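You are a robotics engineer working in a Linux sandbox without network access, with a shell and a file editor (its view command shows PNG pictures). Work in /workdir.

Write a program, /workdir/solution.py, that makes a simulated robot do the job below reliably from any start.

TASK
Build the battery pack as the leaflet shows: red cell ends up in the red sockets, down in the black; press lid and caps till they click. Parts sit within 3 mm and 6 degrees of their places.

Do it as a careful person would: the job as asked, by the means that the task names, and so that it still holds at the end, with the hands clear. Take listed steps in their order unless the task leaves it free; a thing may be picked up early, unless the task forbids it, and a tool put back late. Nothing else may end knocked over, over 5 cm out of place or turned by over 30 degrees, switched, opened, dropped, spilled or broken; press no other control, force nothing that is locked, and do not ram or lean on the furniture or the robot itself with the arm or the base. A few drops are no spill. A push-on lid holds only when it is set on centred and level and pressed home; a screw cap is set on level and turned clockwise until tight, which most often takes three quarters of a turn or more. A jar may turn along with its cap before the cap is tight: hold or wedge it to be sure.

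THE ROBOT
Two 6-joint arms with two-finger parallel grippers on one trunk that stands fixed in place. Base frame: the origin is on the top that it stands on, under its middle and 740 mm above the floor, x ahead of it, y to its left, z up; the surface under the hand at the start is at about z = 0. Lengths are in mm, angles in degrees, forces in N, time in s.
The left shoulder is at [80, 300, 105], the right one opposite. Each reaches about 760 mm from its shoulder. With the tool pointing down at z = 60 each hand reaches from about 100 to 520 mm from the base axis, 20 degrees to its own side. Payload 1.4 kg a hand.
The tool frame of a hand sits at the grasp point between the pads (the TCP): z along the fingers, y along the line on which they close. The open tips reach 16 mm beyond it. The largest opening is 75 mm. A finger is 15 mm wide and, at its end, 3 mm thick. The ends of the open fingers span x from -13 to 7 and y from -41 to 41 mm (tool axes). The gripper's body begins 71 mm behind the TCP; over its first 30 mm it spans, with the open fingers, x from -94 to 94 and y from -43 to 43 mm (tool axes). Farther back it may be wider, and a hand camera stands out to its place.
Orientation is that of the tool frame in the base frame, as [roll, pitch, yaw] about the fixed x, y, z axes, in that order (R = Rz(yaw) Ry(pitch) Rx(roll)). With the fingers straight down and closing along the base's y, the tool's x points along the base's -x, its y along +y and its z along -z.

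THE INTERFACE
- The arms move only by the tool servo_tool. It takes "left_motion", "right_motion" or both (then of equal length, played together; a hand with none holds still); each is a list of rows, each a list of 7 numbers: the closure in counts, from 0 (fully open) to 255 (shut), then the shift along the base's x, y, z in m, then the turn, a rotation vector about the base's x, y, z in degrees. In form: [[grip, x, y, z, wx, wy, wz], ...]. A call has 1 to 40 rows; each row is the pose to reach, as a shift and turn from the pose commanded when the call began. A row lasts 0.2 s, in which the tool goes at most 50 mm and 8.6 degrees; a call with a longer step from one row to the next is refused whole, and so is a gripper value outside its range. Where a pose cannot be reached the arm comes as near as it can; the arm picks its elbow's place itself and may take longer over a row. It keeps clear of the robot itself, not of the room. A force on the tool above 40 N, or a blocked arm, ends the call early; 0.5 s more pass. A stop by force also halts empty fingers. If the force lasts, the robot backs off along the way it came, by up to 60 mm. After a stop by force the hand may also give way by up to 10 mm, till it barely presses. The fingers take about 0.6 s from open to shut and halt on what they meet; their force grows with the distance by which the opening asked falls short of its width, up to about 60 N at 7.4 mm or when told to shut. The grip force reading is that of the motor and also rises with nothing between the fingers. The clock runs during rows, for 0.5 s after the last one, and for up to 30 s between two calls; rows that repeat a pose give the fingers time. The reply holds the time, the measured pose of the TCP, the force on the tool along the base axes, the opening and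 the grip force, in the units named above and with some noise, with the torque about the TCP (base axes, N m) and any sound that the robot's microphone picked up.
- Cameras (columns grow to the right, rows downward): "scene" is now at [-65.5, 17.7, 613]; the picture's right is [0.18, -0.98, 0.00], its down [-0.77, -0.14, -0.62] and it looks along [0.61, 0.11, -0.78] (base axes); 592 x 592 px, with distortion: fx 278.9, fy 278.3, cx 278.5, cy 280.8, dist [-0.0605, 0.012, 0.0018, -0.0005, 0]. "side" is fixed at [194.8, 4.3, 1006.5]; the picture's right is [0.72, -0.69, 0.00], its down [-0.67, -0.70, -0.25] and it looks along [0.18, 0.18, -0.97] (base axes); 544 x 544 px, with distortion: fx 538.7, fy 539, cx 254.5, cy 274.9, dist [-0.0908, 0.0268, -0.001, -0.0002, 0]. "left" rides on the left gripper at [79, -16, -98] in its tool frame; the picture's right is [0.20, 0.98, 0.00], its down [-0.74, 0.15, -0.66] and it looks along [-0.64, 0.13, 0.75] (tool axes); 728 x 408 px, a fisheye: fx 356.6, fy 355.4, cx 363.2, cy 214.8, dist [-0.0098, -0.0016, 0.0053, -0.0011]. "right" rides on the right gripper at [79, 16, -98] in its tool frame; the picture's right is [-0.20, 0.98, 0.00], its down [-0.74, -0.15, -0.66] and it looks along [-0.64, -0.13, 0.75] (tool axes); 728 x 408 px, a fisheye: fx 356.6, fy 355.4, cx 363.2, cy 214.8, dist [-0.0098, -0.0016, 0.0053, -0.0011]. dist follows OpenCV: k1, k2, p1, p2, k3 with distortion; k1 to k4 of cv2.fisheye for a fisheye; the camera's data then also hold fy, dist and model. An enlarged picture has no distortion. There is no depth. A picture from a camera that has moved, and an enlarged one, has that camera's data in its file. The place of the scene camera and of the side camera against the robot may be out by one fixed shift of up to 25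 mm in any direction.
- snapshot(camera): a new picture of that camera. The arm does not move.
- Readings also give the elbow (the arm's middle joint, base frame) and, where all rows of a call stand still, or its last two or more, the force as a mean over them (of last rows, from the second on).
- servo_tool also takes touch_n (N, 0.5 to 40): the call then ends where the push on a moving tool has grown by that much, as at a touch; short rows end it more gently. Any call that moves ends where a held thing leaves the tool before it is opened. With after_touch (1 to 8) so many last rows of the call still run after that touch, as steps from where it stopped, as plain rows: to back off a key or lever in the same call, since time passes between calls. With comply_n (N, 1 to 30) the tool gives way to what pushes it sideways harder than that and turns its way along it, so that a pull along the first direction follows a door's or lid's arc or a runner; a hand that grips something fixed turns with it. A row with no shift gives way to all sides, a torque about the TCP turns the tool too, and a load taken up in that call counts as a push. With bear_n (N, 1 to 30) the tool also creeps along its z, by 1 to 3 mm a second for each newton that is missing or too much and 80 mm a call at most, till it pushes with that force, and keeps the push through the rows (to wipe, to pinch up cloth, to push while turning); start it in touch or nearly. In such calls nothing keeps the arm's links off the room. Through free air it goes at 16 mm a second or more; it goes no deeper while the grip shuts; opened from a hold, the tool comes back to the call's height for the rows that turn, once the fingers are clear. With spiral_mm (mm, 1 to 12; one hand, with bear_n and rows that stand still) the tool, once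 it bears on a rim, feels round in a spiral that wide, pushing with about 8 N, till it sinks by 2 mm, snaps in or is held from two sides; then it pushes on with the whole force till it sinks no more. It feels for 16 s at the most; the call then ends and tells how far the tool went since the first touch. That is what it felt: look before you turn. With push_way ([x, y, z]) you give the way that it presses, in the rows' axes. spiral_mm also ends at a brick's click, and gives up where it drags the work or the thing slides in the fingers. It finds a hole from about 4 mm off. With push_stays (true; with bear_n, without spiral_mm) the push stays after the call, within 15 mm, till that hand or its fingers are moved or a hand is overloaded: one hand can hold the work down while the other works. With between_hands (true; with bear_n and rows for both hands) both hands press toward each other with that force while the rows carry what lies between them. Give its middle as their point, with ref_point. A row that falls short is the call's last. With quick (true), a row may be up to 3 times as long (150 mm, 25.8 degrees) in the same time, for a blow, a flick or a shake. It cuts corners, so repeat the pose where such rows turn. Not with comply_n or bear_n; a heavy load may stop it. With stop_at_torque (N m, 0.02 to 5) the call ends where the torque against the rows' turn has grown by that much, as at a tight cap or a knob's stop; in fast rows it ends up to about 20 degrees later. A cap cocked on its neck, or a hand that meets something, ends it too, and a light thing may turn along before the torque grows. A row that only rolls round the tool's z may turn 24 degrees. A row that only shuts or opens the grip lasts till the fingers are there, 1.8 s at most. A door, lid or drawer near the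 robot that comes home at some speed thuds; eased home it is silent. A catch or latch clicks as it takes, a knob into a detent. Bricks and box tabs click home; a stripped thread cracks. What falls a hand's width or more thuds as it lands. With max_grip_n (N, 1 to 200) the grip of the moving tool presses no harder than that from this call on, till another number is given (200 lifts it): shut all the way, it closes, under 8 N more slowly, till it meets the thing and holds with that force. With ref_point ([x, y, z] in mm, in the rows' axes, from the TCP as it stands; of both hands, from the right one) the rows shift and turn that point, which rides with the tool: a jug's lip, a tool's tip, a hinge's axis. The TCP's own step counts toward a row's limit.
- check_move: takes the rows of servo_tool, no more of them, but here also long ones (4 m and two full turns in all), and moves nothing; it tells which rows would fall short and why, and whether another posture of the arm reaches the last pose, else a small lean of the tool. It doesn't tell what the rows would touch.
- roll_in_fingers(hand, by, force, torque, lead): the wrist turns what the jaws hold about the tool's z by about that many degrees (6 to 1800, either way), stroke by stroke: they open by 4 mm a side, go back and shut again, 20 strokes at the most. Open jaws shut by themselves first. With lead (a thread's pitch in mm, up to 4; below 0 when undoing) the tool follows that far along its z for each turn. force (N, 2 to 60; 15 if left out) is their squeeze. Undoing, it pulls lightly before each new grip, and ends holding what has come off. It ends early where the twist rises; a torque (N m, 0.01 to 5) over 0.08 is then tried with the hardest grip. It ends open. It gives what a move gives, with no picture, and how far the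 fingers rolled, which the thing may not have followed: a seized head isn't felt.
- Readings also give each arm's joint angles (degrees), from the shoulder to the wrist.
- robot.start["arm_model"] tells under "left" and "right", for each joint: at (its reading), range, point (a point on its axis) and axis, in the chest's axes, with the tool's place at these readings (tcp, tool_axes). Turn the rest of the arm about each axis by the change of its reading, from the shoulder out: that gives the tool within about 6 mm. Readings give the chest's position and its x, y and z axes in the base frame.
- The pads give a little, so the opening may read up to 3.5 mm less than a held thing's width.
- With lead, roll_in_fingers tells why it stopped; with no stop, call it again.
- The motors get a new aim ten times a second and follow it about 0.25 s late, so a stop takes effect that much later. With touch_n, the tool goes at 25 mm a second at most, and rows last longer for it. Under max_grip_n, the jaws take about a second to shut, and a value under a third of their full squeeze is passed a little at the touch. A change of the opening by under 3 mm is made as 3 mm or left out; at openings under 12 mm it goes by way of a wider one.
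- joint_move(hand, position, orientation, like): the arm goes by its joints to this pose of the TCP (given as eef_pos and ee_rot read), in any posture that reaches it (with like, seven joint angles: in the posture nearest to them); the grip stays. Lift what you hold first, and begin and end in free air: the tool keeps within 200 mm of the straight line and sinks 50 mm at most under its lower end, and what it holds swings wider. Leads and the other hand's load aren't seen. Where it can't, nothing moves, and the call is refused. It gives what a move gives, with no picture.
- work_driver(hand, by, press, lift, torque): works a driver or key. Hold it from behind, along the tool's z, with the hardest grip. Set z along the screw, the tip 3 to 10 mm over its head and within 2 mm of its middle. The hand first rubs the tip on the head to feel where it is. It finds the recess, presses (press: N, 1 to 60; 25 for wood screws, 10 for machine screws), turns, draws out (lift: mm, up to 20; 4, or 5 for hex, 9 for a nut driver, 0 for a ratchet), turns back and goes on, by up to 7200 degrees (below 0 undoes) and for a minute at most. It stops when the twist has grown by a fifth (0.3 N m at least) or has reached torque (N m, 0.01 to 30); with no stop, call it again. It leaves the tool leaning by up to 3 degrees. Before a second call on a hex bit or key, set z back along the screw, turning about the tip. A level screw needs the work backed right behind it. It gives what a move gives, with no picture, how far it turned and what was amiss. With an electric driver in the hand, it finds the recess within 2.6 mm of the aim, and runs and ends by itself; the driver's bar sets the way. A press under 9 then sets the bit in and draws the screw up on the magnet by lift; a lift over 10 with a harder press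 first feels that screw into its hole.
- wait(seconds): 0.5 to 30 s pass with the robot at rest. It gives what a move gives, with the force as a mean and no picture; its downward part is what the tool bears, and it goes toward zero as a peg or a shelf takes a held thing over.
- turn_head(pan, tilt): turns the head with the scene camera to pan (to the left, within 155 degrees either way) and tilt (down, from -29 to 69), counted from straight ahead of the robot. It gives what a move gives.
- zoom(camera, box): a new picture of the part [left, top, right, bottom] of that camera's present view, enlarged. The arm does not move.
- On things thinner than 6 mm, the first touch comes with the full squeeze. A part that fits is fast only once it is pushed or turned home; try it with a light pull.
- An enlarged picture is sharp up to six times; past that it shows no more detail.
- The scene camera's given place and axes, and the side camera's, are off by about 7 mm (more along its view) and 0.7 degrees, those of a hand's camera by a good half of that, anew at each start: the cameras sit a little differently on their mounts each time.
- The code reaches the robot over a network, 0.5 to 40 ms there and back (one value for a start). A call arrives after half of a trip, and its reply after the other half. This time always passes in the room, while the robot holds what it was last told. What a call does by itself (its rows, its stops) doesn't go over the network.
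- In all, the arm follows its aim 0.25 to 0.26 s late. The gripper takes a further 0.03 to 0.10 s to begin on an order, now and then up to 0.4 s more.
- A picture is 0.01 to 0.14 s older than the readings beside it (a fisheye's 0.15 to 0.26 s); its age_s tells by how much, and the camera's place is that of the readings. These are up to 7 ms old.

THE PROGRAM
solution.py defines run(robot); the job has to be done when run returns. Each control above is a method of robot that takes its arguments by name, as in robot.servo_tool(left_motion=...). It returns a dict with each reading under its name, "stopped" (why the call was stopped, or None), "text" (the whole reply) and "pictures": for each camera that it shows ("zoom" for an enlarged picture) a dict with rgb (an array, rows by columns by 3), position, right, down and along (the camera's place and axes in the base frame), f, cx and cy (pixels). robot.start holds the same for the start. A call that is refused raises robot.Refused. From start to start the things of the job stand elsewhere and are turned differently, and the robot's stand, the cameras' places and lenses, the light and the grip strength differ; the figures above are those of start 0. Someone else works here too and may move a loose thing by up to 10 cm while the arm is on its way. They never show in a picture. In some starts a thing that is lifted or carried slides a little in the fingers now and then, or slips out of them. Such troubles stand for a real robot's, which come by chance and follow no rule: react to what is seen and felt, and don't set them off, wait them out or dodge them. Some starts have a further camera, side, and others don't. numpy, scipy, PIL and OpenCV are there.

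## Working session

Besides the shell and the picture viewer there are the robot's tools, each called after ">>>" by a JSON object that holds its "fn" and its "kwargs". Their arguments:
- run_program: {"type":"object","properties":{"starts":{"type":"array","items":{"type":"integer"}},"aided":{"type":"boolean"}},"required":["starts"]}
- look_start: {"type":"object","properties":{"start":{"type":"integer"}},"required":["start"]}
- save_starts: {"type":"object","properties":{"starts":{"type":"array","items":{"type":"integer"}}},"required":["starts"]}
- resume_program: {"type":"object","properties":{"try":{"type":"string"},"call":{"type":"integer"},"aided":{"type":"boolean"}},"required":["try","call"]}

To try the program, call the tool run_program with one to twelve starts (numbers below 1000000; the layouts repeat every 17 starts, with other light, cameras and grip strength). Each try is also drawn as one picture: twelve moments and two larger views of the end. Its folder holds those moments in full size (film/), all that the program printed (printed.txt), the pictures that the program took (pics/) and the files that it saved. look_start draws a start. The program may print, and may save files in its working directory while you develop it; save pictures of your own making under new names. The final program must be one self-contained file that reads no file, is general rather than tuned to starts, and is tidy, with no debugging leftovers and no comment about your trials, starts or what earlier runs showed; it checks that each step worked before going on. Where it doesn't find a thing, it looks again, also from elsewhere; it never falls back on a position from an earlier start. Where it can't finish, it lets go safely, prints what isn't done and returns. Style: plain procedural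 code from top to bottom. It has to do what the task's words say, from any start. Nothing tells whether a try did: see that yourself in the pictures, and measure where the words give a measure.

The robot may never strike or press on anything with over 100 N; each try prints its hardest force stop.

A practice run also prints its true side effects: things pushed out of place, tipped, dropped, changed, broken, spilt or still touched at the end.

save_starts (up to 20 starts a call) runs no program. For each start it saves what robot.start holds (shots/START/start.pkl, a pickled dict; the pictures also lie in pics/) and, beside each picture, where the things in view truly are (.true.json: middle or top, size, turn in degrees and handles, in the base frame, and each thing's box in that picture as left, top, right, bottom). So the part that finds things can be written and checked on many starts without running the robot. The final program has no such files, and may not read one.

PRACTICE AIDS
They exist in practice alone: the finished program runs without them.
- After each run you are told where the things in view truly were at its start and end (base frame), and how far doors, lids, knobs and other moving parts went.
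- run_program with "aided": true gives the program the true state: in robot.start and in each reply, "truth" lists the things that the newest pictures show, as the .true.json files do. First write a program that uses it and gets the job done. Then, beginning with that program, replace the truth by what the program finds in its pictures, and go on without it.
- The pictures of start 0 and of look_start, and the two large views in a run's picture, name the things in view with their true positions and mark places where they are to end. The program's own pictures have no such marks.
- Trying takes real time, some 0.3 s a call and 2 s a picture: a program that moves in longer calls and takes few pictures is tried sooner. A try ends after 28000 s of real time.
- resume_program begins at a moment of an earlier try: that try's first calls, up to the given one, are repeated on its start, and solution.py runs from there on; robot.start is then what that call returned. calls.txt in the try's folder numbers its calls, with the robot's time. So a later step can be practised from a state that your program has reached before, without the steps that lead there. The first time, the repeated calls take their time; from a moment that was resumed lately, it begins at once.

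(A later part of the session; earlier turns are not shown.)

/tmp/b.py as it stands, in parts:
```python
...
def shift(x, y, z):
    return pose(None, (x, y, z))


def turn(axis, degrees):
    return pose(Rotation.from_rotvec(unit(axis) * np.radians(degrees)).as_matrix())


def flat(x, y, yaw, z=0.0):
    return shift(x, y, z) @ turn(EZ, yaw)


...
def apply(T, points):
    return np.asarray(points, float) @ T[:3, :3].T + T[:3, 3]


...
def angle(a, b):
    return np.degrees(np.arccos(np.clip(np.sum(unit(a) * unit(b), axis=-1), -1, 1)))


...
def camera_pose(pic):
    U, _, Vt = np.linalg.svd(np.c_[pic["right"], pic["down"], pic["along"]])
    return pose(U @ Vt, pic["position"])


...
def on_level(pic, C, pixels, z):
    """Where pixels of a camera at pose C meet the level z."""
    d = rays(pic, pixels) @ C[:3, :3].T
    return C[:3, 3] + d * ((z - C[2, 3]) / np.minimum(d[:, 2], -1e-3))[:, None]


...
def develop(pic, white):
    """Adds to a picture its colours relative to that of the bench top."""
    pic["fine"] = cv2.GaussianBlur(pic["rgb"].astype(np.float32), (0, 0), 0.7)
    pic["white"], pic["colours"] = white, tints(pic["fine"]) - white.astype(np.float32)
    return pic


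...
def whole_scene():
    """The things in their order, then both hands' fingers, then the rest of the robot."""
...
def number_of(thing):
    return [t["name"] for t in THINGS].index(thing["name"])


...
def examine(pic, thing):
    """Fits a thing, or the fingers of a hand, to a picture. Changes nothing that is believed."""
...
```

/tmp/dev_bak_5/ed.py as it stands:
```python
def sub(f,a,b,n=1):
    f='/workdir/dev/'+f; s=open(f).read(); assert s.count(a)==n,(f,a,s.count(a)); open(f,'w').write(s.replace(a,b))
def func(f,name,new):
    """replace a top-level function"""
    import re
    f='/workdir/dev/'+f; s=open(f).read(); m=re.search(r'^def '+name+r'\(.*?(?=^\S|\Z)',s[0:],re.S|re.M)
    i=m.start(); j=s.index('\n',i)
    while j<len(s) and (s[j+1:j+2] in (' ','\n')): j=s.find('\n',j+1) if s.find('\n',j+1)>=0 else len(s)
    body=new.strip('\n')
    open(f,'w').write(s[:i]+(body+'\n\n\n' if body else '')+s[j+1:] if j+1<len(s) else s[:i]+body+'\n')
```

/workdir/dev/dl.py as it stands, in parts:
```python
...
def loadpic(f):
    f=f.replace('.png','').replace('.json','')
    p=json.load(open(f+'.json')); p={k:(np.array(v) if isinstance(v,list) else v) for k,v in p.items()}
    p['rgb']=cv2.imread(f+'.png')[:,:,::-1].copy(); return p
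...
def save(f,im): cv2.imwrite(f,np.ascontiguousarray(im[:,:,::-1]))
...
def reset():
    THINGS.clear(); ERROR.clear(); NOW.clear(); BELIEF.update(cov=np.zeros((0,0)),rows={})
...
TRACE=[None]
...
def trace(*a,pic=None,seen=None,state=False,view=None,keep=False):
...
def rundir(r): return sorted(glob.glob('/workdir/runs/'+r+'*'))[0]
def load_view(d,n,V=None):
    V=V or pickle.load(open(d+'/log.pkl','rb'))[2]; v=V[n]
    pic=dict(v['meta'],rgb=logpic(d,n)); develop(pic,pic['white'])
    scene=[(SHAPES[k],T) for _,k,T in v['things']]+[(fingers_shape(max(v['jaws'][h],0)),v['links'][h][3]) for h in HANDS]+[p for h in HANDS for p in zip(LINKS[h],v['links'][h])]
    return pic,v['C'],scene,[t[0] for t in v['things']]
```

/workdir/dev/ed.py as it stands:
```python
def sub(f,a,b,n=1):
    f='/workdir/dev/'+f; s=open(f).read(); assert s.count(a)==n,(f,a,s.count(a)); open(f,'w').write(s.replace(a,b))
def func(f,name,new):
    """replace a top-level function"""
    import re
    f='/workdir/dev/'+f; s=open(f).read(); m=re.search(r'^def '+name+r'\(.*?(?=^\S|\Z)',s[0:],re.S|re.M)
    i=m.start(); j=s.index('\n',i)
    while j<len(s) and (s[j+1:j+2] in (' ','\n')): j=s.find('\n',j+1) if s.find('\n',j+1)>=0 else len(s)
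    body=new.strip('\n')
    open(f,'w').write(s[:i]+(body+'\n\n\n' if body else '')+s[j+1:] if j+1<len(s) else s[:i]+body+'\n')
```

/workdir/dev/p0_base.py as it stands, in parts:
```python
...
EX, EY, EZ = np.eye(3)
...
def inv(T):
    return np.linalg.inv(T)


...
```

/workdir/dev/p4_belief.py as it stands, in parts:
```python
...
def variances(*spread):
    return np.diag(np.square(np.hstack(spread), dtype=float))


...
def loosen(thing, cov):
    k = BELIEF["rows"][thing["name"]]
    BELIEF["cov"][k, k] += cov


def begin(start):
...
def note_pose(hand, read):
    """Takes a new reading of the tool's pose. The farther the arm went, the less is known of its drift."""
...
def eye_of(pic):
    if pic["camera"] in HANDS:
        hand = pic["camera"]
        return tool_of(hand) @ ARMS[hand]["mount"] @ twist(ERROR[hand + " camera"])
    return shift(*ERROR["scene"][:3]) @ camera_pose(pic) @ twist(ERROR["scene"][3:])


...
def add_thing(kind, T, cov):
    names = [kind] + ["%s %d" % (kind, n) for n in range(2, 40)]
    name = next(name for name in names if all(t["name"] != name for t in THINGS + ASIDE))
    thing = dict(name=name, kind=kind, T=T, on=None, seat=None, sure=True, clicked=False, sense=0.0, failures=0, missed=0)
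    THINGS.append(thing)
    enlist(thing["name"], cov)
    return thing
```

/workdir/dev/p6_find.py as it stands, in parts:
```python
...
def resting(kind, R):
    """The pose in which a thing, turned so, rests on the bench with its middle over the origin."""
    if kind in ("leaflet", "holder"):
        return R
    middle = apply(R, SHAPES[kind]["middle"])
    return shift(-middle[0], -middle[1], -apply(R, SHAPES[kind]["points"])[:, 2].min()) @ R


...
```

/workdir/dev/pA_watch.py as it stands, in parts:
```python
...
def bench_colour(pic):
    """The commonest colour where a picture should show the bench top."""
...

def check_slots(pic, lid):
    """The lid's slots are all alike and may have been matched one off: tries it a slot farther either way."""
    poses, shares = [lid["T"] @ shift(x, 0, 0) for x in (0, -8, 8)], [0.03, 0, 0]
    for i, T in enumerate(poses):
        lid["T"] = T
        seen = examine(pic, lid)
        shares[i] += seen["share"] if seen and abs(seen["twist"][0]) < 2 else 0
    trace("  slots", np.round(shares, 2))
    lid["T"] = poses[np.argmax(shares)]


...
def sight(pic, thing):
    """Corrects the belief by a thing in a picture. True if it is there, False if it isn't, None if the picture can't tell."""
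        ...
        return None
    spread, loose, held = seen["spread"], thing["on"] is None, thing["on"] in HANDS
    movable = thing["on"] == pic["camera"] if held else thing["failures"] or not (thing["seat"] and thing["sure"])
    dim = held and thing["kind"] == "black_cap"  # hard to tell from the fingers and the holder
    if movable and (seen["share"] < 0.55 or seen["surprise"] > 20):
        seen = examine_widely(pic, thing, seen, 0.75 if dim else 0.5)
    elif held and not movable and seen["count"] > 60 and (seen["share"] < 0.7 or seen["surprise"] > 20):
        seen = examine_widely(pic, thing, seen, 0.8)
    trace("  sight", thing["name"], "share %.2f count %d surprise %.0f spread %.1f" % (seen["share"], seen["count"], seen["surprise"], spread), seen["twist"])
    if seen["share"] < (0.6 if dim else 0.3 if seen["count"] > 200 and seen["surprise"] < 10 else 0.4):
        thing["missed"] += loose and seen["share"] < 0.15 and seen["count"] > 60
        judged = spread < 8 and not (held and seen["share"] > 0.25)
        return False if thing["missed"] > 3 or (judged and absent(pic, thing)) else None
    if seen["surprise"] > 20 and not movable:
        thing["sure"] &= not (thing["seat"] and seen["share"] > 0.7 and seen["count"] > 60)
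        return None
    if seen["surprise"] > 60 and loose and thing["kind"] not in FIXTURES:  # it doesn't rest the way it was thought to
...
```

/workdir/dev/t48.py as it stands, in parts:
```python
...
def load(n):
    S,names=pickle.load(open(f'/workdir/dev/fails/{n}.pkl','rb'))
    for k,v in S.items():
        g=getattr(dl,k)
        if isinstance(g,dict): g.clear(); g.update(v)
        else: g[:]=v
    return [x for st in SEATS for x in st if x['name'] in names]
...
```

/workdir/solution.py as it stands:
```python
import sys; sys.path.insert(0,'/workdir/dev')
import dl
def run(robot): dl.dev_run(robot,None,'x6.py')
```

```bash
cd /workdir/dev; cat p5_look.py; cat replay.py; cat dl.py; cat res.sh; cat build.py | head -60
```

```text
# ---------------------------------------------------------------- looking at known things

CAPS = ("red_cap", "black_cap")
ROUND = ("cell",) + CAPS
FINGERS = {}


def fingers_of(hand):
    opening = round(2 * max(NOW[hand + "_grip_width"], 0)) / 2
    if opening not in FINGERS:
        FINGERS[opening] = fingers_shape(opening)
    return FINGERS[opening]


def whole_scene():
    """The things in their order, then both hands' fingers, then the rest of the robot."""
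    frames = {hand: true_links(hand) for hand in HANDS}
    carriers = {None: np.eye(4), **{hand: frames[hand][3] for hand in HANDS}}
    carriers.update({t["name"]: t["T"] for t in THINGS if t["on"] is None})
    return ([(SHAPES[t["kind"]], carriers[t["on"]] @ t["T"]) for t in THINGS]
            + [(fingers_of(hand), frames[hand][3]) for hand in HANDS]
            + [part for hand in HANDS for part in zip(LINKS[hand], frames[hand])] + [(STANDS, np.eye(4))])


def number_of(thing):
    return [t["name"] for t in THINGS].index(thing["name"])


def roughness(pic, C, F, radius):
    """Covariance of what a fit gets wrong however many edges it finds, about frame F."""
    sight = (F[:3, 3] - C[:3, 3]) @ F[:3, :3]
    blur = 0.1 + 0.25 * np.linalg.norm(sight) / pic["f"]
    R = variances([blur] * 3, [np.degrees(0.7 * blur / radius)] * 3)
    R[:3, :3] += np.outer(sight, sight) * (0.7 * blur / radius) ** 2
    return R


def examine(pic, thing):
    """Fits a thing, or the fingers of a hand, to a picture. Changes nothing that is believed."""
    scene, C = whole_scene(), eye_of(pic)
    name = thing if thing in HANDS else thing["name"]
    number = len(THINGS) + HANDS.index(name) if name in HANDS else number_of(thing)
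    form, T = scene[number]
    F = T if name in HANDS else T @ shift(*form["middle"])
    H = inv(lever(F)) @ (slopes(name) - eye_slopes(pic))
    free = np.diag([1, 1, 1, 1, 1, float(name in HANDS or thing["kind"] not in ROUND)])
    rough = roughness(pic, C, F, form["radius"])
    expected = free @ (H @ BELIEF["cov"] @ H.T + rough) @ free
    cov = 2 * expected
    J = pixel_slopes(pic, C, F, apply(T, form["points"][::7]))
    riders = [i for i, other in enumerate(THINGS) if other["on"] == name and name not in HANDS]
    seen = fit(pic, C, scene, [number] + riders, F, cov, search=np.einsum("nij,jk,nik->n", J, cov, J).mean() > 2.5 ** 2)
    if seen is None:
        return None
    info, pull = free @ seen["info"] @ free, free @ (seen["info"] @ seen["twist"] + seen["pull"])
    soften = np.linalg.inv(np.eye(6) + info @ rough)
    shrink = np.linalg.inv(np.eye(6) + info @ expected)
    v = seen["twist"]
    seen.update(H=H, F=F, T=seen["move"] @ T, info=soften @ info, pull=soften @ pull, surprise=v @ shrink @ info @ v,
                spread=np.sqrt(np.trace(expected[:3, :3])))
    return seen


def absorb(seen):
    weight = min(1.0, 12 / max(seen["surprise"], 1e-6))
    correct(seen["H"], weight * seen["info"], weight * seen["pull"])
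# replay.py run end : runs the present code on recorded replies
from dl import *
import dl,cProfile,pstats
d=rundir(sys.argv[1]); R=Replay(d,int(sys.argv[2])); TRACE[0]=open('/tmp/trace.txt','w')
def go():
    try: run(R)
    except (StopIteration,AssertionError) as e: print('end',len(LOG),e)
if len(sys.argv)>3:
    cProfile.run('go()','/tmp/prof'); pstats.Stats('/tmp/prof').sort_stats('cumtime').print_stats(28)
else: go()
# development helpers
import json,glob,pickle,sys,os
sys.path.insert(0,'/workdir/dev'); sys.path.insert(0,'/workdir')
from p0_base import *
for _f in sorted(glob.glob("/workdir/dev/p[1-9A-Z]_*.py")): exec(compile(open(_f).read(),_f,"exec"))
from truthlib import truth,start
np.set_printoptions(precision=2,suppress=True,linewidth=170)
def untwist(T):
    return np.r_[T[:3, 3], rotvec(T)]
def yaw_of(T):
    return np.degrees(np.arctan2(T[1, 0], T[0, 0]))
def joints_of(hand, reading):
    q, s = reading[hand + "_joint angles"], SIGN[hand]
    return np.array([s * q[0], q[1], q[3], q[4], s * (q[5] - 90), s * q[6]])
def doubt(a, b, F):
    """Covariance of the pose of a against b, as a twist about frame F."""
    H = inv(lever(F)) @ (slopes(a) - slopes(b))
    return H @ BELIEF["cov"] @ H.T
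def loadpic(f):
    f=f.replace('.png','').replace('.json','')
    p=json.load(open(f+'.json')); p={k:(np.array(v) if isinstance(v,list) else v) for k,v in p.items()}
    p['rgb']=cv2.imread(f+'.png')[:,:,::-1].copy(); return p
def rectify(pic,CT,xr,yr,z,s):
    xs=np.arange(xr[0],xr[1],1/s); ys=np.arange(yr[1],yr[0],-1/s)
    X,Y=np.meshgrid(xs,ys); P=np.stack([X,Y,np.full_like(X,z)],-1)
    uv=project(pic,apply(CT,P)).astype(np.float32)
    return cv2.remap(pic['rgb'],uv[...,0],uv[...,1],cv2.INTER_CUBIC)
def save(f,im): cv2.imwrite(f,np.ascontiguousarray(im[:,:,::-1]))
def grid(ims,n):
    h=max(i.shape[0] for i in ims); w=max(i.shape[1] for i in ims)
    ims=[np.pad(i,((0,h-i.shape[0]),(0,w-i.shape[1]),(0,0))) for i in ims]
    while len(ims)%n: ims.append(np.zeros_like(ims[0]))
    return np.vstack([np.hstack(ims[i:i+n]) for i in range(0,len(ims),n)])
def gamma(im,g=0.6): return (255*(im/255.)**g).astype(np.uint8)
def tool(az,tilt,roll,p):
    # tool pointing down, leaned by tilt toward azimuth az, rolled
    return shift(*p)@turn(EZ,az)@turn(EY,180-tilt)@turn(EZ,roll)
def rows_to(A,B,grip,n=None,step=25,rs=6,hold=0):
    d,a=gap(A,B); n=n or max(1,int(np.ceil(max(d/step,a/rs))))
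    out=[]
    for i in range(1,n+1):
        T=blend(A,B,i/n); out.append([grip,*((T[:3,3]-A[:3,3])/1000),*rotvec(T[:3,:3]@A[:3,:3].T)])
    return [[float(v) for v in r] for r in out+[out[-1]]*hold]

def overlay(pic,C,scene,movers,res=None,s=1,im=None):
    if im is None:
        im=gamma(pic['rgb']); im=cv2.resize(im,None,fx=s,fy=s,interpolation=cv2.INTER_CUBIC) if s!=1 else im.copy()
    if res is None:
        e=visible_edges(pic,C,scene,movers,2000)
        if e is None: return im
        px=e['px']; col=[(0,255,255)]*len(px)
    else:
        px=project(pic,apply(inv(C)@res['move'],res['edges']['P0'])) if 'P0' in res['edges'] else res['edges']['px']
        col=[(0,255,0) if f>0.3 else (255,0,255) for f in res['found']]
    for u,c in zip(px,col):
        x,y=np.round((u+0.5)*s-0.5).astype(int); im[max(y,0):y+1+(s>1),max(x,0):x+1+(s>1)]=c
    return im
from scipy.spatial import cKDTree
def shapefit(build,par,views,free,iters=4,cov=np.diag([3,3,3,2,2,2.])**2,reach=(5,4,3,2.5,2.5,2.5),sig=3.0):
    """views: dicts with pic, C, T, others (list), arg (passed to build)"""
    par=dict(par); p0=dict(par)
    for it in range(iters):
        cache={}
        Hs=np.eye(len(free))/sig**2; g=np.array([p0[k]-par[k] for k in free])/sig**2; sh=[];rms=[]
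        for v in views:
            a=v.get('arg')
            if a not in cache:
                S=build(par,a); D=[]
                for k in free:
                    S2=build({**par,k:par[k]+0.02},a)
                    key=lambda e:np.c_[e[:,:3],np.abs(e[:,3:6]),e[:,6:9]+e[:,9:12]]
                    j=cKDTree(key(S2['edges'])).query(key(S['edges']))[1]
                    d=(S2['edges'][j,:3]-S['edges'][:,:3]); d-=S['edges'][:,3:6]*np.sum(d*S['edges'][:,3:6],1)[:,None]
                    d[np.linalg.norm(d,axis=1)>0.1]=0
                    D.append(d/0.02)
                cache[a]=(S,np.stack(D,-1),cKDTree(S['edges'][:,:3]))
            S,D,tree=cache[a]; pic,C=v['pic'],v['C']; cv=v.get('cov',cov)
            v.setdefault('T0',v['T'])
            r=fit(pic,C,[(S,v['T'])]+v.get('others',[]),[0],v['T'],cv,search=it==0)
            if r is None: continue
            v['T']=T=r['move']@v['T']; v['res']=r
            e=visible_edges(pic,C,[(S,T)]+v.get('others',[]),[0],900)
            if e is None or r['share']<0.3: continue
            off,tr,unk=find_edges(pic,e,e['px'],reach[it])
            J=pixel_slopes(pic,C,T,e['P']); A=np.einsum('ni,nij->nj',e['n'],J)
            B=np.einsum('nj,njk->nk',A[:,:3],D[tree.query(apply(inv(T),e['P']))[1]])
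            w=tr*np.where(unk,0.4,1)/(1+(off/(0.6*reach[it]))**2)**2*0.5
            K=np.linalg.inv(cv); AA=A.T@(A*w[:,None])+K; AB=A.T@(B*w[:,None]); ga=A.T@(w*off)-K@untwist(inv(v['T0'])@T)
            Hs+=B.T@(B*w[:,None])-AB.T@np.linalg.solve(AA,AB); g+=B.T@(w*off)-AB.T@np.linalg.solve(AA,ga)
            sh.append(r['share']); rms.append(np.sqrt(np.sum(w*off**2)/w.sum()))
        d=np.linalg.solve(Hs,g)
        for k,x in zip(free,d): par[k]+=x
        print(it,len(sh),'share',np.round(np.mean(sh),3),'rms',np.round(np.mean(rms),3))
    print({k:f'{par[k]:.2f}±{s:.2f}' for k,s in zip(free,np.sqrt(np.diag(np.linalg.inv(Hs))))})
    return par
def bench(s):
    cs=[t for t in truth(s%17) if t['name']=='pack cell' and t['tilt']==180]
    c=np.mean([t['centre'] for t in cs],0); return flat(c[0],c[1],cs[0]['yaw'])
KIND={'cell holder':'holder','pack cell':'cell','contact bridge':'bridge','balancer board':'board','pack lid':'lid','red terminal cap':'red_cap'}
def true_pose(t):
    k=KIND[t['name']]; c=np.array(t['centre'],float); R=turn(EZ,t['yaw'])
    if k=='cell': return k,shift(c[0],c[1],c[2]-0.5)@R@turn(EX,t['tilt'])
    if k in('holder','bridge','lid'): return k,shift(c[0],c[1],t['foot_top_z'][0])@R
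    if k=='board': return k,shift(*c)@R@turn(EY,90)@shift(0,0,-28)
    return k,shift(*c)@R@turn(EX,90)
def reset():
    THINGS.clear(); ERROR.clear(); NOW.clear(); BELIEF.update(cov=np.zeros((0,0)),rows={})
def survey_log(s):
    L=pickle.load(open(glob.glob(f'/workdir/runs/0[01][019]_start{s}/log.pkl')[0],'rb'))
    for p in [L['wide']]+L['tiles']+L['near']: p['camera']='scene'
    return L
def load_cal(s):
    c=pickle.load(open('/workdir/dev/cal17.pkl','rb'))[s]
    reset(); L=survey_log(s); begin(L['start']); ERROR['scene']=c['err']
    for k,T in c['things']: add_thing(k,T,variances(.3,.3,.15,.15,.15,.3))
    b=bench(s); add_thing('rack',b,variances(1,1,.15,.15,.15,1))
    for p in [L['wide']]+L['tiles']+L['near']: develop(p,c['white'])
    return L
def best_pic(pics,P):
    return min(pics,key=lambda p:np.linalg.norm(project(p,apply(inv(eye_of(p)),P))-296))
TRACE=[None]
LOG=[]   # recorded calls
SNAP=[]  # (call number, pic meta, belief) for drawing
def truth_errors():
    tr=next((r['truth'] for _,_,r in LOG[::-1] if 'truth' in r),None)
    return tr
VIEWS={}
STATES={}
KEPT=('NOW','THINGS','ASIDE','ERROR','ARMS','BELIEF','BARE','WHITES','MEMORY','GHOSTS','SHOVED_FROM')
def trace(*a,pic=None,seen=None,state=False,view=None,keep=False):
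    if keep:
        NOW.pop('pictures',None); [MEMORY.pop(h,None) for h in HANDS]
        STATES[len(LOG)]=pickle.dumps({**{k:globals()[k] for k in KEPT if k in globals()},'head':ROBOT['head']}); return
    if pic is not None: pic['n']=len(LOG)
    if view is not None:
        VIEWS[view['n']]=dict(meta={k:v for k,v in view.items() if k not in('rgb','fine','colours')},C=eye_of(view),things=[(t['name'],t['kind'],place_of(t)) for t in THINGS],
            links={h:true_links(h) for h in HANDS},jaws={h:NOW[h+'_grip_width'] for h in HANDS})
        return
    if TRACE[0] is None: return
    print('[%d]'%len(LOG),*a,file=TRACE[0],flush=True)
    if state and truth_errors():
        out=[]; d0=0
        for t in truth_errors():
            if t['name'] not in KIND: continue
            k=KIND[t['name']]; c=[x for x in THINGS if x['kind']==k]
            if not c: out.append(k+' none'); continue
            P=[apply(place_of(x),SHAPES[k]['middle']) for x in c]; i=np.argmin(np.linalg.norm(np.array(P)-t['centre'],axis=1))
            d=P[i]-t['centre']
            if k=='holder': d0=d*[1,1,0]
            if c[i]['name'] in [x for x in a if isinstance(x,str)] or np.linalg.norm(d-d0)>7: out.append(f"{c[i]['name']} err {(d-d0).round(1)} true {t['centre']} tilt {t['tilt']}")
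        print('    TRUTH',' | '.join(out),file=TRACE[0],flush=True)
class Recorder:
    def __init__(s,robot): s.robot=robot; s.start=robot.start; s.Refused=robot.Refused
    def __getattr__(s,name):
        def f(**k):
            r=getattr(s.robot,name)(**k)
            LOG.append((name,k,{**r,'pictures':{c:{a:b for a,b in p.items() if a!='rgb'} for c,p in r.get('pictures',{}).items()}}))
            return r
        return f
class Replay:
    def __init__(s,d,end=10**9):
        s.d=d; s.start,s.log=pickle.load(open(d+'/log.pkl','rb'))[:2]; s.end=end; LOG.clear()
    class Refused(Exception): pass
    def __getattr__(s,name):
        def f(**k):
            i=len(LOG)
            if i>=min(s.end,len(s.log)): raise StopIteration
            n,k0,r=s.log[i]; assert n==name,(i,n,name); LOG.append(s.log[i])
            return {**r,'pictures':{c:{**p,'rgb':logpic(s.d,i+1)} for c,p in r['pictures'].items()}}
        return f
_PICS={}
def logpic(d,n):
    if d not in _PICS:
        log=pickle.load(open(d+'/log.pkl','rb'))[1]
        fs=sorted([f for f in glob.glob(d+'/pics/*.png') if not os.path.basename(f).startswith('000_')],key=lambda f:int(os.path.basename(f).split('_')[0]))
        ns=[i+1 for i,(c,k,r) in enumerate(log) if r['pictures']]
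        _PICS[d]=dict(zip(ns,fs[len(fs)-len(ns):]))
    return cv2.imread(_PICS[d][n])[:,:,::-1].copy()
def restore(d,n):
    S=pickle.loads(pickle.load(open(d+'/log.pkl','rb'))[3][n]); ROBOT['head']=S.pop('head')
    for k,v in S.items():
        g=globals()[k]
        if isinstance(g,dict): g.clear(); g.update(v)
        else: g[:]=v
    NOW.setdefault('fitting',None); NOW.setdefault('setbacks',0); NOW.setdefault('wary',True); SKINS['holder']=skin_of('holder')
    for t in THINGS+ASIDE: t.update({'clicked':t['kind']=='lid' and bool(t['seat']),'sense':0.,'failures':0,'missed':0,'sure':True,**t})
def dev_run(robot,resume=None,exp=None):
    import time,traceback
    TRACE[0]=open('trace.txt','w'); t0=time.time()
    try:
        if resume:
            restore(rundir(resume[0]),resume[1]); ROBOT['robot']=Recorder(robot); LOG.extend([('none',{},{'pictures':{}})]*resume[1])
            if exp: exec(compile(open('/workdir/dev/'+exp).read(),exp,'exec'),globals())
            else: work(); finish()
        else:
            if exp: exec(compile(open('/workdir/dev/'+exp).read(),exp,'exec'),globals())
            run(Recorder(robot))
    except Exception: print(traceback.format_exc()[-700:])
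    pickle.dump((robot.start,LOG,VIEWS,STATES),open('log.pkl','wb'))
    print('calls',len(LOG),'real',round(time.time()-t0),'clock',NOW.get('clock'))


def rundir(r): return sorted(glob.glob('/workdir/runs/'+r+'*'))[0]
def load_view(d,n,V=None):
    V=V or pickle.load(open(d+'/log.pkl','rb'))[2]; v=V[n]
    pic=dict(v['meta'],rgb=logpic(d,n)); develop(pic,pic['white'])
    scene=[(SHAPES[k],T) for _,k,T in v['things']]+[(fingers_shape(max(v['jaws'][h],0)),v['links'][h][3]) for h in HANDS]+[p for h in HANDS for p in zip(LINKS[h],v['links'][h])]
    return pic,v['C'],scene,[t[0] for t in v['things']]
#!/bin/bash
# [X=exp.py] res.sh [run call] : write the dev solution.py
R=",None"; if [ -n "$1" ]; then R=",('$1',$2)"; fi
if [ -n "$X" ]; then R="$R,'$X'"; fi
cat > /workdir/solution.py <<E
import sys; sys.path.insert(0,'/workdir/dev')
import dl
def run(robot): dl.dev_run(robot$R)
E
# builds /workdir/solution.py from the parts
import glob,re,ast,sys
HEAD='''"""Builds the battery pack: cells, bridges, board, lid and caps, in the leaflet's order.

The parts are found by fitting their shapes to the pictures. A Kalman filter keeps their poses together with the errors
of the arms and cameras. Each move is planned from what is then believed, lined up by eye, finished by touch and checked.
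"""
'''
src=HEAD+'\n'+'\n\n\n'.join(open(f).read().strip('\n') for f in sorted(glob.glob('/workdir/dev/p[0-9A-Z]_*.py')))+'\n'
src=''.join(l for l in src.splitlines(True) if not re.match(r'\s*trace\(',l))
src=re.sub(r'\n{4,}','\n\n\n',src)
assert 'trace' not in src.replace('np.trace','')
tree=ast.parse(src)
loads={n.id for n in ast.walk(tree) if isinstance(n,ast.Name) and isinstance(n.ctx,ast.Load)}
for n in tree.body:
    names=[n.name] if isinstance(n,ast.FunctionDef) else [x.id for t in getattr(n,'targets',[]) for x in ast.walk(t) if isinstance(x,ast.Name)]
    for x in names:
        if x not in loads and x!='run': print('unused',x)
    if isinstance(n,ast.FunctionDef):
        st={x.id for x in ast.walk(n) if isinstance(x,ast.Name) and isinstance(x.ctx,ast.Store)}|{a.arg for a in n.args.args}
        ld={x.id for x in ast.walk(n) if isinstance(x,ast.Name) and isinstance(x.ctx,ast.Load)}
        if st-ld-{'_'}: print('unused in',n.name,st-ld-{'_'})
out=sys.argv[1] if len(sys.argv)>1 else '/workdir/solution.py'
open(out,'w').write(src); L=src.split('\n'); print(len(L),'lines; over 130:',sum(len(l)>130 for l in L))
```

```bash
cd /workdir/dev; cat > t56.py <<'E'
# loose caps in hand views: share of the believed pose against other resting poses
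from dl import *
import dl
out=[]
for d in sorted(glob.glob('/workdir/runs/03[24]_start*')):
    V=pickle.load(open(d+'/log.pkl','rb'))[2]; cnt=0
    for n,v in V.items():
        if v['meta']['camera'] not in HANDS: continue
        for i,(name,k,T) in enumerate(v['things']):
            if k not in CAPS or T[2,3]>13 or np.linalg.norm(T[:3,3]-v['C'][:3,3])>190: continue
            if min(np.linalg.norm(v['links'][h][3][:3,3]-T[:3,3]) for h in HANDS)<20: continue
            pic,C,scene,names=load_view(d,n,V)
            def sh(P):
                sc=list(scene); sc[i]=(SHAPES[k],P)
                F=shift(*P[:3,3]); r=fit(pic,C,sc,[i],F,variances(2.5,2.5,2,1,1,12))
                return (r['share'],r['count']) if r else (0,0)
            own=sh(T)
            if own[1]<15: continue
            res=[]
            for R,per in LYING[k]:
                for yaw in range(0,max(per,1),30):
                    P=flat(T[0,3],T[1,3],yaw)@resting(k,R)
                    res.append((sh(P)[0],90-abs(90-angle(P[:3,2],T[:3,2])),abs(P[2,2])>0.8))
            up=max(s for s,a,u in res if u); side=max(s for s,a,u in res if not u); other=max(s for s,a,u in res if a>35)
            out.append((k=='black_cap',abs(T[2,2])>0.8,own[0],own[1],up,side,other)); cnt+=1
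            if other>own[0]+0.05: print(d[-12:],n,name,np.round(out[-1],2))
    
out=np.array(out,float); np.save('/tmp/caps.npy',out)
for b in (0,1):
  for u in (0,1):
    o=out[(out[:,0]==b)&(out[:,1]==u)]
    if len(o): print('black' if b else 'red','upright' if u else 'lying',len(o),'own',np.percentile(o[:,2],[0,5,25,50,75]),'up',np.percentile(o[:,4],[25,50,75,95,100]),'other',np.percentile(o[:,6],[25,50,75,95,100]))
E
time OMP_NUM_THREADS=1 python t56.py
```

```text
red lying 236 own [0.48 0.67 0.79 0.85 0.95] up [0.37 0.47 0.59 0.7  0.77] other [0.51 0.69 0.84 1.   1.  ]
black lying 228 own [0.54 0.65 0.77 0.86 0.95] up [0.33 0.41 0.52 0.67 0.75] other [0.53 0.69 0.84 0.97 1.  ]
black upright 24 own [0.85 0.87 0.91 0.92 0.96] up [0.92 0.94 0.96 0.98 0.98] other [0.54 0.56 0.59 0.68 0.71]
real	9m6.049s
user	8m48.967s
sys	0m14.796s
```

```bash
cd /workdir/dev; cp -r /workdir/dev /tmp/dev_bak_6; python - <<'E'
from ed import *
sub('pA_watch.py','''def check_slots(pic, lid):''','''def check_rest(pic, cap, seen):
    """A cap looks much alike however it rests: tries it the other ways, and takes one that fits plainly better."""
    scene, C, number, form = whole_scene(), eye_of(pic), number_of(cap), SHAPES[cap["kind"]]
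    if seen["share"] > 0.8 or np.linalg.norm(cap["T"][:3, 3] - C[:3, 3]) > pic["f"] / 1.7:
        return seen
    floor, least, best = apply(cap["T"], form["points"])[:, 2].min(), max(seen["share"] + 0.15, 0.6), None
    for R, period in LYING[cap["kind"]]:
        for yaw in range(0, max(period, 1), 30):
            T = flat(*seen["T"][:2, 3], yaw, floor) @ resting(cap["kind"], R)
            scene[number] = (form, T)
            other = fit(pic, C, scene, [number], shift(*T[:3, 3]), variances(2.5, 2.5, 2, 1, 1, 12))
            if other and other["count"] > 15 and other["share"] > least and 30 < angle((other["move"] @ T)[:3, 2], seen["T"][:3, 2]) < 150:
                least, best = other["share"], T
    trace("  rest?", cap["name"], round(seen["share"], 2), best is not None and round(least, 2))
    if best is None:
        return seen
    cap.update(T=best, sense=0.0)
    loosen(cap, variances(3, 3, 0, 0, 0, 15))
    return examine(pic, cap) or seen


def check_slots(pic, lid):''')
sub('pA_watch.py','''    trace("  sight", thing["name"], "share''','''    if loose and thing["kind"] in CAPS:
        seen = check_rest(pic, thing, seen)
    trace("  sight", thing["name"], "share''')
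E
cat > t57.py <<'E'
from dl import *
import dl,time
d='/workdir/runs/041_start511'
st=pickle.load(open(rundir('044_start511')+'/log.pkl','rb'))
for n in (886,888,890):
  for R0,name in ((UP,'up'),(OVER,'over'),(turn(EZ,0)@SIDE,'side0'),(turn(EZ,45)@SIDE,'side45'),(turn(EZ,90)@SIDE,'side90'),(turn(EZ,135)@SIDE,'side135')):
    reset(); s=dict(st[0]); begin(s); NOW['left_grip_width']=28
    pic=loadpic(glob.glob(f'{d}/pics/{n}_*.png')[0]); pic.update(camera='left',step=4)
    note_pose('left',camera_pose(pic)@inv(ARMS['left']['mount']))
    develop(pic,bench_colour(pic))
    px={886:(341,80),888:(330,104),890:(329,121)}[n]; px=np.array(px)*728/640
    p=on_level(pic,eye_of(pic),[px],10)[0]
    BELIEF['cov']*=1e-2
    t=add_thing('black_cap',flat(p[0],p[1],0)@resting('black_cap',R0),variances(2,2,1,.25,.25,3))
    dl.TRACE[0]=sys.stdout; t0=time.time()
    print(n,name,sight(pic,t),t['T'][:3,2],round(time.time()-t0,1))
E
OMP_NUM_THREADS=1 python t57.py 2>&1 | grep -v "again\|absent" | cut -c1-110
```

```text
[0]   rest? black_cap 0.48 0.95
[0]   sight black_cap share 0.96 count 50 surprise 3 spread 6.0 [ -1.52  -0.67   4.15 -16.75   0.61   0.  ]
[0]   capsense black_cap -0.45 -0.45
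886 up True [ 0.73 -0.69  0.  ] 0.5
[0]   rest? black_cap 0.25 0.95
[0]   sight black_cap share 0.93 count 50 surprise 2 spread 6.0 [ -1.57  -1.2    1.   -16.86   0.78   0.  ]
[0]   capsense black_cap -0.45 -0.45
886 over True [ 0.73 -0.68  0.  ] 0.5
[0]   rest? black_cap 0.37 0.95
[0]   sight black_cap share 0.95 count 50 surprise 3 spread 6.0 [ -1.5   -2.96   2.32 -16.82   0.72   0.  ]
[0]   capsense black_cap -0.45 -0.45
886 side0 True [ 0.73 -0.69  0.  ] 0.5
[0]   rest? black_cap 0.47 0.95
[0]   sight black_cap share 0.93 count 51 surprise 2 spread 6.0 [ -1.55  -0.94   1.02 -16.8    0.72   0.  ]
[0]   capsense black_cap -0.45 -0.45
886 side45 True [ 0.73 -0.68  0.  ] 0.5
[0]   rest? black_cap 0.27 0.95
[0]   sight black_cap share 0.95 count 48 surprise 4 spread 6.0 [ -1.19   4.67   3.55 -16.73   0.65   0.  ]
[0]   capsense black_cap -0.45 -0.45
886 side90 True [ 0.73 -0.68  0.  ] 0.5
[0]   sight black_cap share 0.94 count 52 surprise 1 spread 6.0 [-1.54  0.13  1.21 -1.7   0.79  0.  ]
[0]   capsense black_cap -0.45 -0.45
886 side135 True [ 0.73 -0.69  0.  ] 0.0
[0]   rest? black_cap 0.31 0.94
[0]   sight black_cap share 0.93 count 47 surprise 5 spread 5.9 [ -1.51   1.03   5.98 -16.08   1.19  -0.  ]
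[0]   capsense black_cap -0.45 -0.45
888 up True [ 0.72 -0.69  0.  ] 0.5
[0]   rest? black_cap 0.36 0.94
[0]   sight black_cap share 0.94 count 50 surprise 3 spread 5.9 [-1.73  2.98  3.35 13.57  1.21 -0.  ]
[0]   capsense black_cap -0.45 -0.45
888 over True [ 0.73 -0.69  0.  ] 0.5
[0]   rest? black_cap 0.29 0.94
[0]   sight black_cap share 0.92 count 52 surprise 3 spread 5.9 [ -1.71  -4.67   0.27 -16.33   1.19  -0.  ]
[0]   capsense black_cap -0.45 -0.45
888 side0 True [ 0.72 -0.69  0.  ] 0.5
[0]   rest? black_cap 0.35 0.94
[0]   sight black_cap share 0.94 count 48 surprise 2 spread 5.9 [-1.79 -1.13  0.53 13.57  1.17 -0.  ]
[0]   capsense black_cap -0.45 -0.45
888 side45 True [ 0.73 -0.69  0.  ] 0.5
[0]   rest? black_cap 0.38 0.94
[0]   sight black_cap share 0.94 count 50 surprise 3 spread 5.9 [-1.73  0.01  4.05 13.6   1.17 -0.  ]
[0]   capsense black_cap -0.45 -0.45
888 side90 True [ 0.73 -0.69  0.  ] 0.5
[0]   sight black_cap share 0.94 count 47 surprise 2 spread 5.9 [-1.79 -0.77  0.14 -1.45  1.23 -0.  ]
[0]   capsense black_cap -0.45 -0.45
888 side135 True [ 0.72 -0.69  0.  ] 0.0
[0]   rest? black_cap 0.33 0.9
[0]   sight black_cap share 0.87 count 48 surprise 3 spread 5.8 [-2.32 -2.69  3.36 13.25  1.02  0.  ]
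[0]   capsense black_cap -0.45 -0.45
890 up True [ 0.73 -0.68  0.  ] 0.5
[0]   rest? black_cap 0.3 0.9
[0]   sight black_cap share 0.89 count 44 surprise 5 spread 5.8 [-2.63 -4.87 -6.07 12.9  -0.73 -0.  ]
[0]   capsense black_cap 0.45 0.45
890 over True [ 0.74 -0.68  0.  ] 0.5
[0]   rest? black_cap 0.35 0.92
[0]   sight black_cap share 0.89 count 48 surprise 5 spread 5.9 [ -2.19  -0.99   4.87 -16.36   1.17   0.  ]
[0]   capsense black_cap -0.45 -0.45
890 side0 True [ 0.72 -0.69  0.  ] 0.5
[0]   rest? black_cap 0.36 0.91
[0]   sight black_cap share 0.91 count 48 surprise 3 spread 5.9 [-2.3  -0.31  3.21 13.27  1.04  0.  ]
[0]   capsense black_cap -0.45 -0.45
890 side45 True [ 0.73 -0.68  0.  ] 0.5
[0]   rest? black_cap 0.74 False
[0]   sight black_cap share 0.74 count 54 surprise 30 spread 5.9 [ -1.56   1.14   0.98 -45.3    1.26   0.  ]
[0]   capsense black_cap -0.45 -0.45
890 side90 True [ 0.7  -0.71  0.  ] 0.5
[0]   sight black_cap share 0.89 count 51 surprise 2 spread 5.9 [-2.13  0.47  1.61 -1.76  0.98  0.  ]
[0]   capsense black_cap -0.45 -0.45
890 side135 True [ 0.73 -0.68  0.  ] 0.0
```

```bash
cd /workdir/dev; python build.py /tmp/built.py; ./res.sh; cat ../solution.py; cat ev.sh
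```

```text
2682 lines; over 130: 1
import sys; sys.path.insert(0,'/workdir/dev')
import dl
def run(robot): dl.dev_run(robot,None)
#!/bin/bash
# ev.sh run : the notable events of a try
for d in ../runs/$1*/; do echo "== $(basename $d) $(tail -2 $d/printed.txt | tr '\n' ' ' | cut -c1-200)"; grep -E "\] (not |bad width|forget|survey \{'|peeked \{'|MOVE.*slide|MOVE.*-> (None|stand).* tilt|after release.*(None|False))|pressing.* 1$|pressing 54|slipped" $d/trace.txt | grep -vE "MOVE (left|right) [a-z_]+( [0-9])? (left|right) " | sed -E 's/np.float64//g; s/array//g; s/ +/ /g; s/\[ /[/g; s/ \]/]/g; s/([0-9])\.[0-9]+/\1/g; s/ grasp.*//; s/not seen or not workable/NSW/' | cut -c1-${2:-110}; done
```

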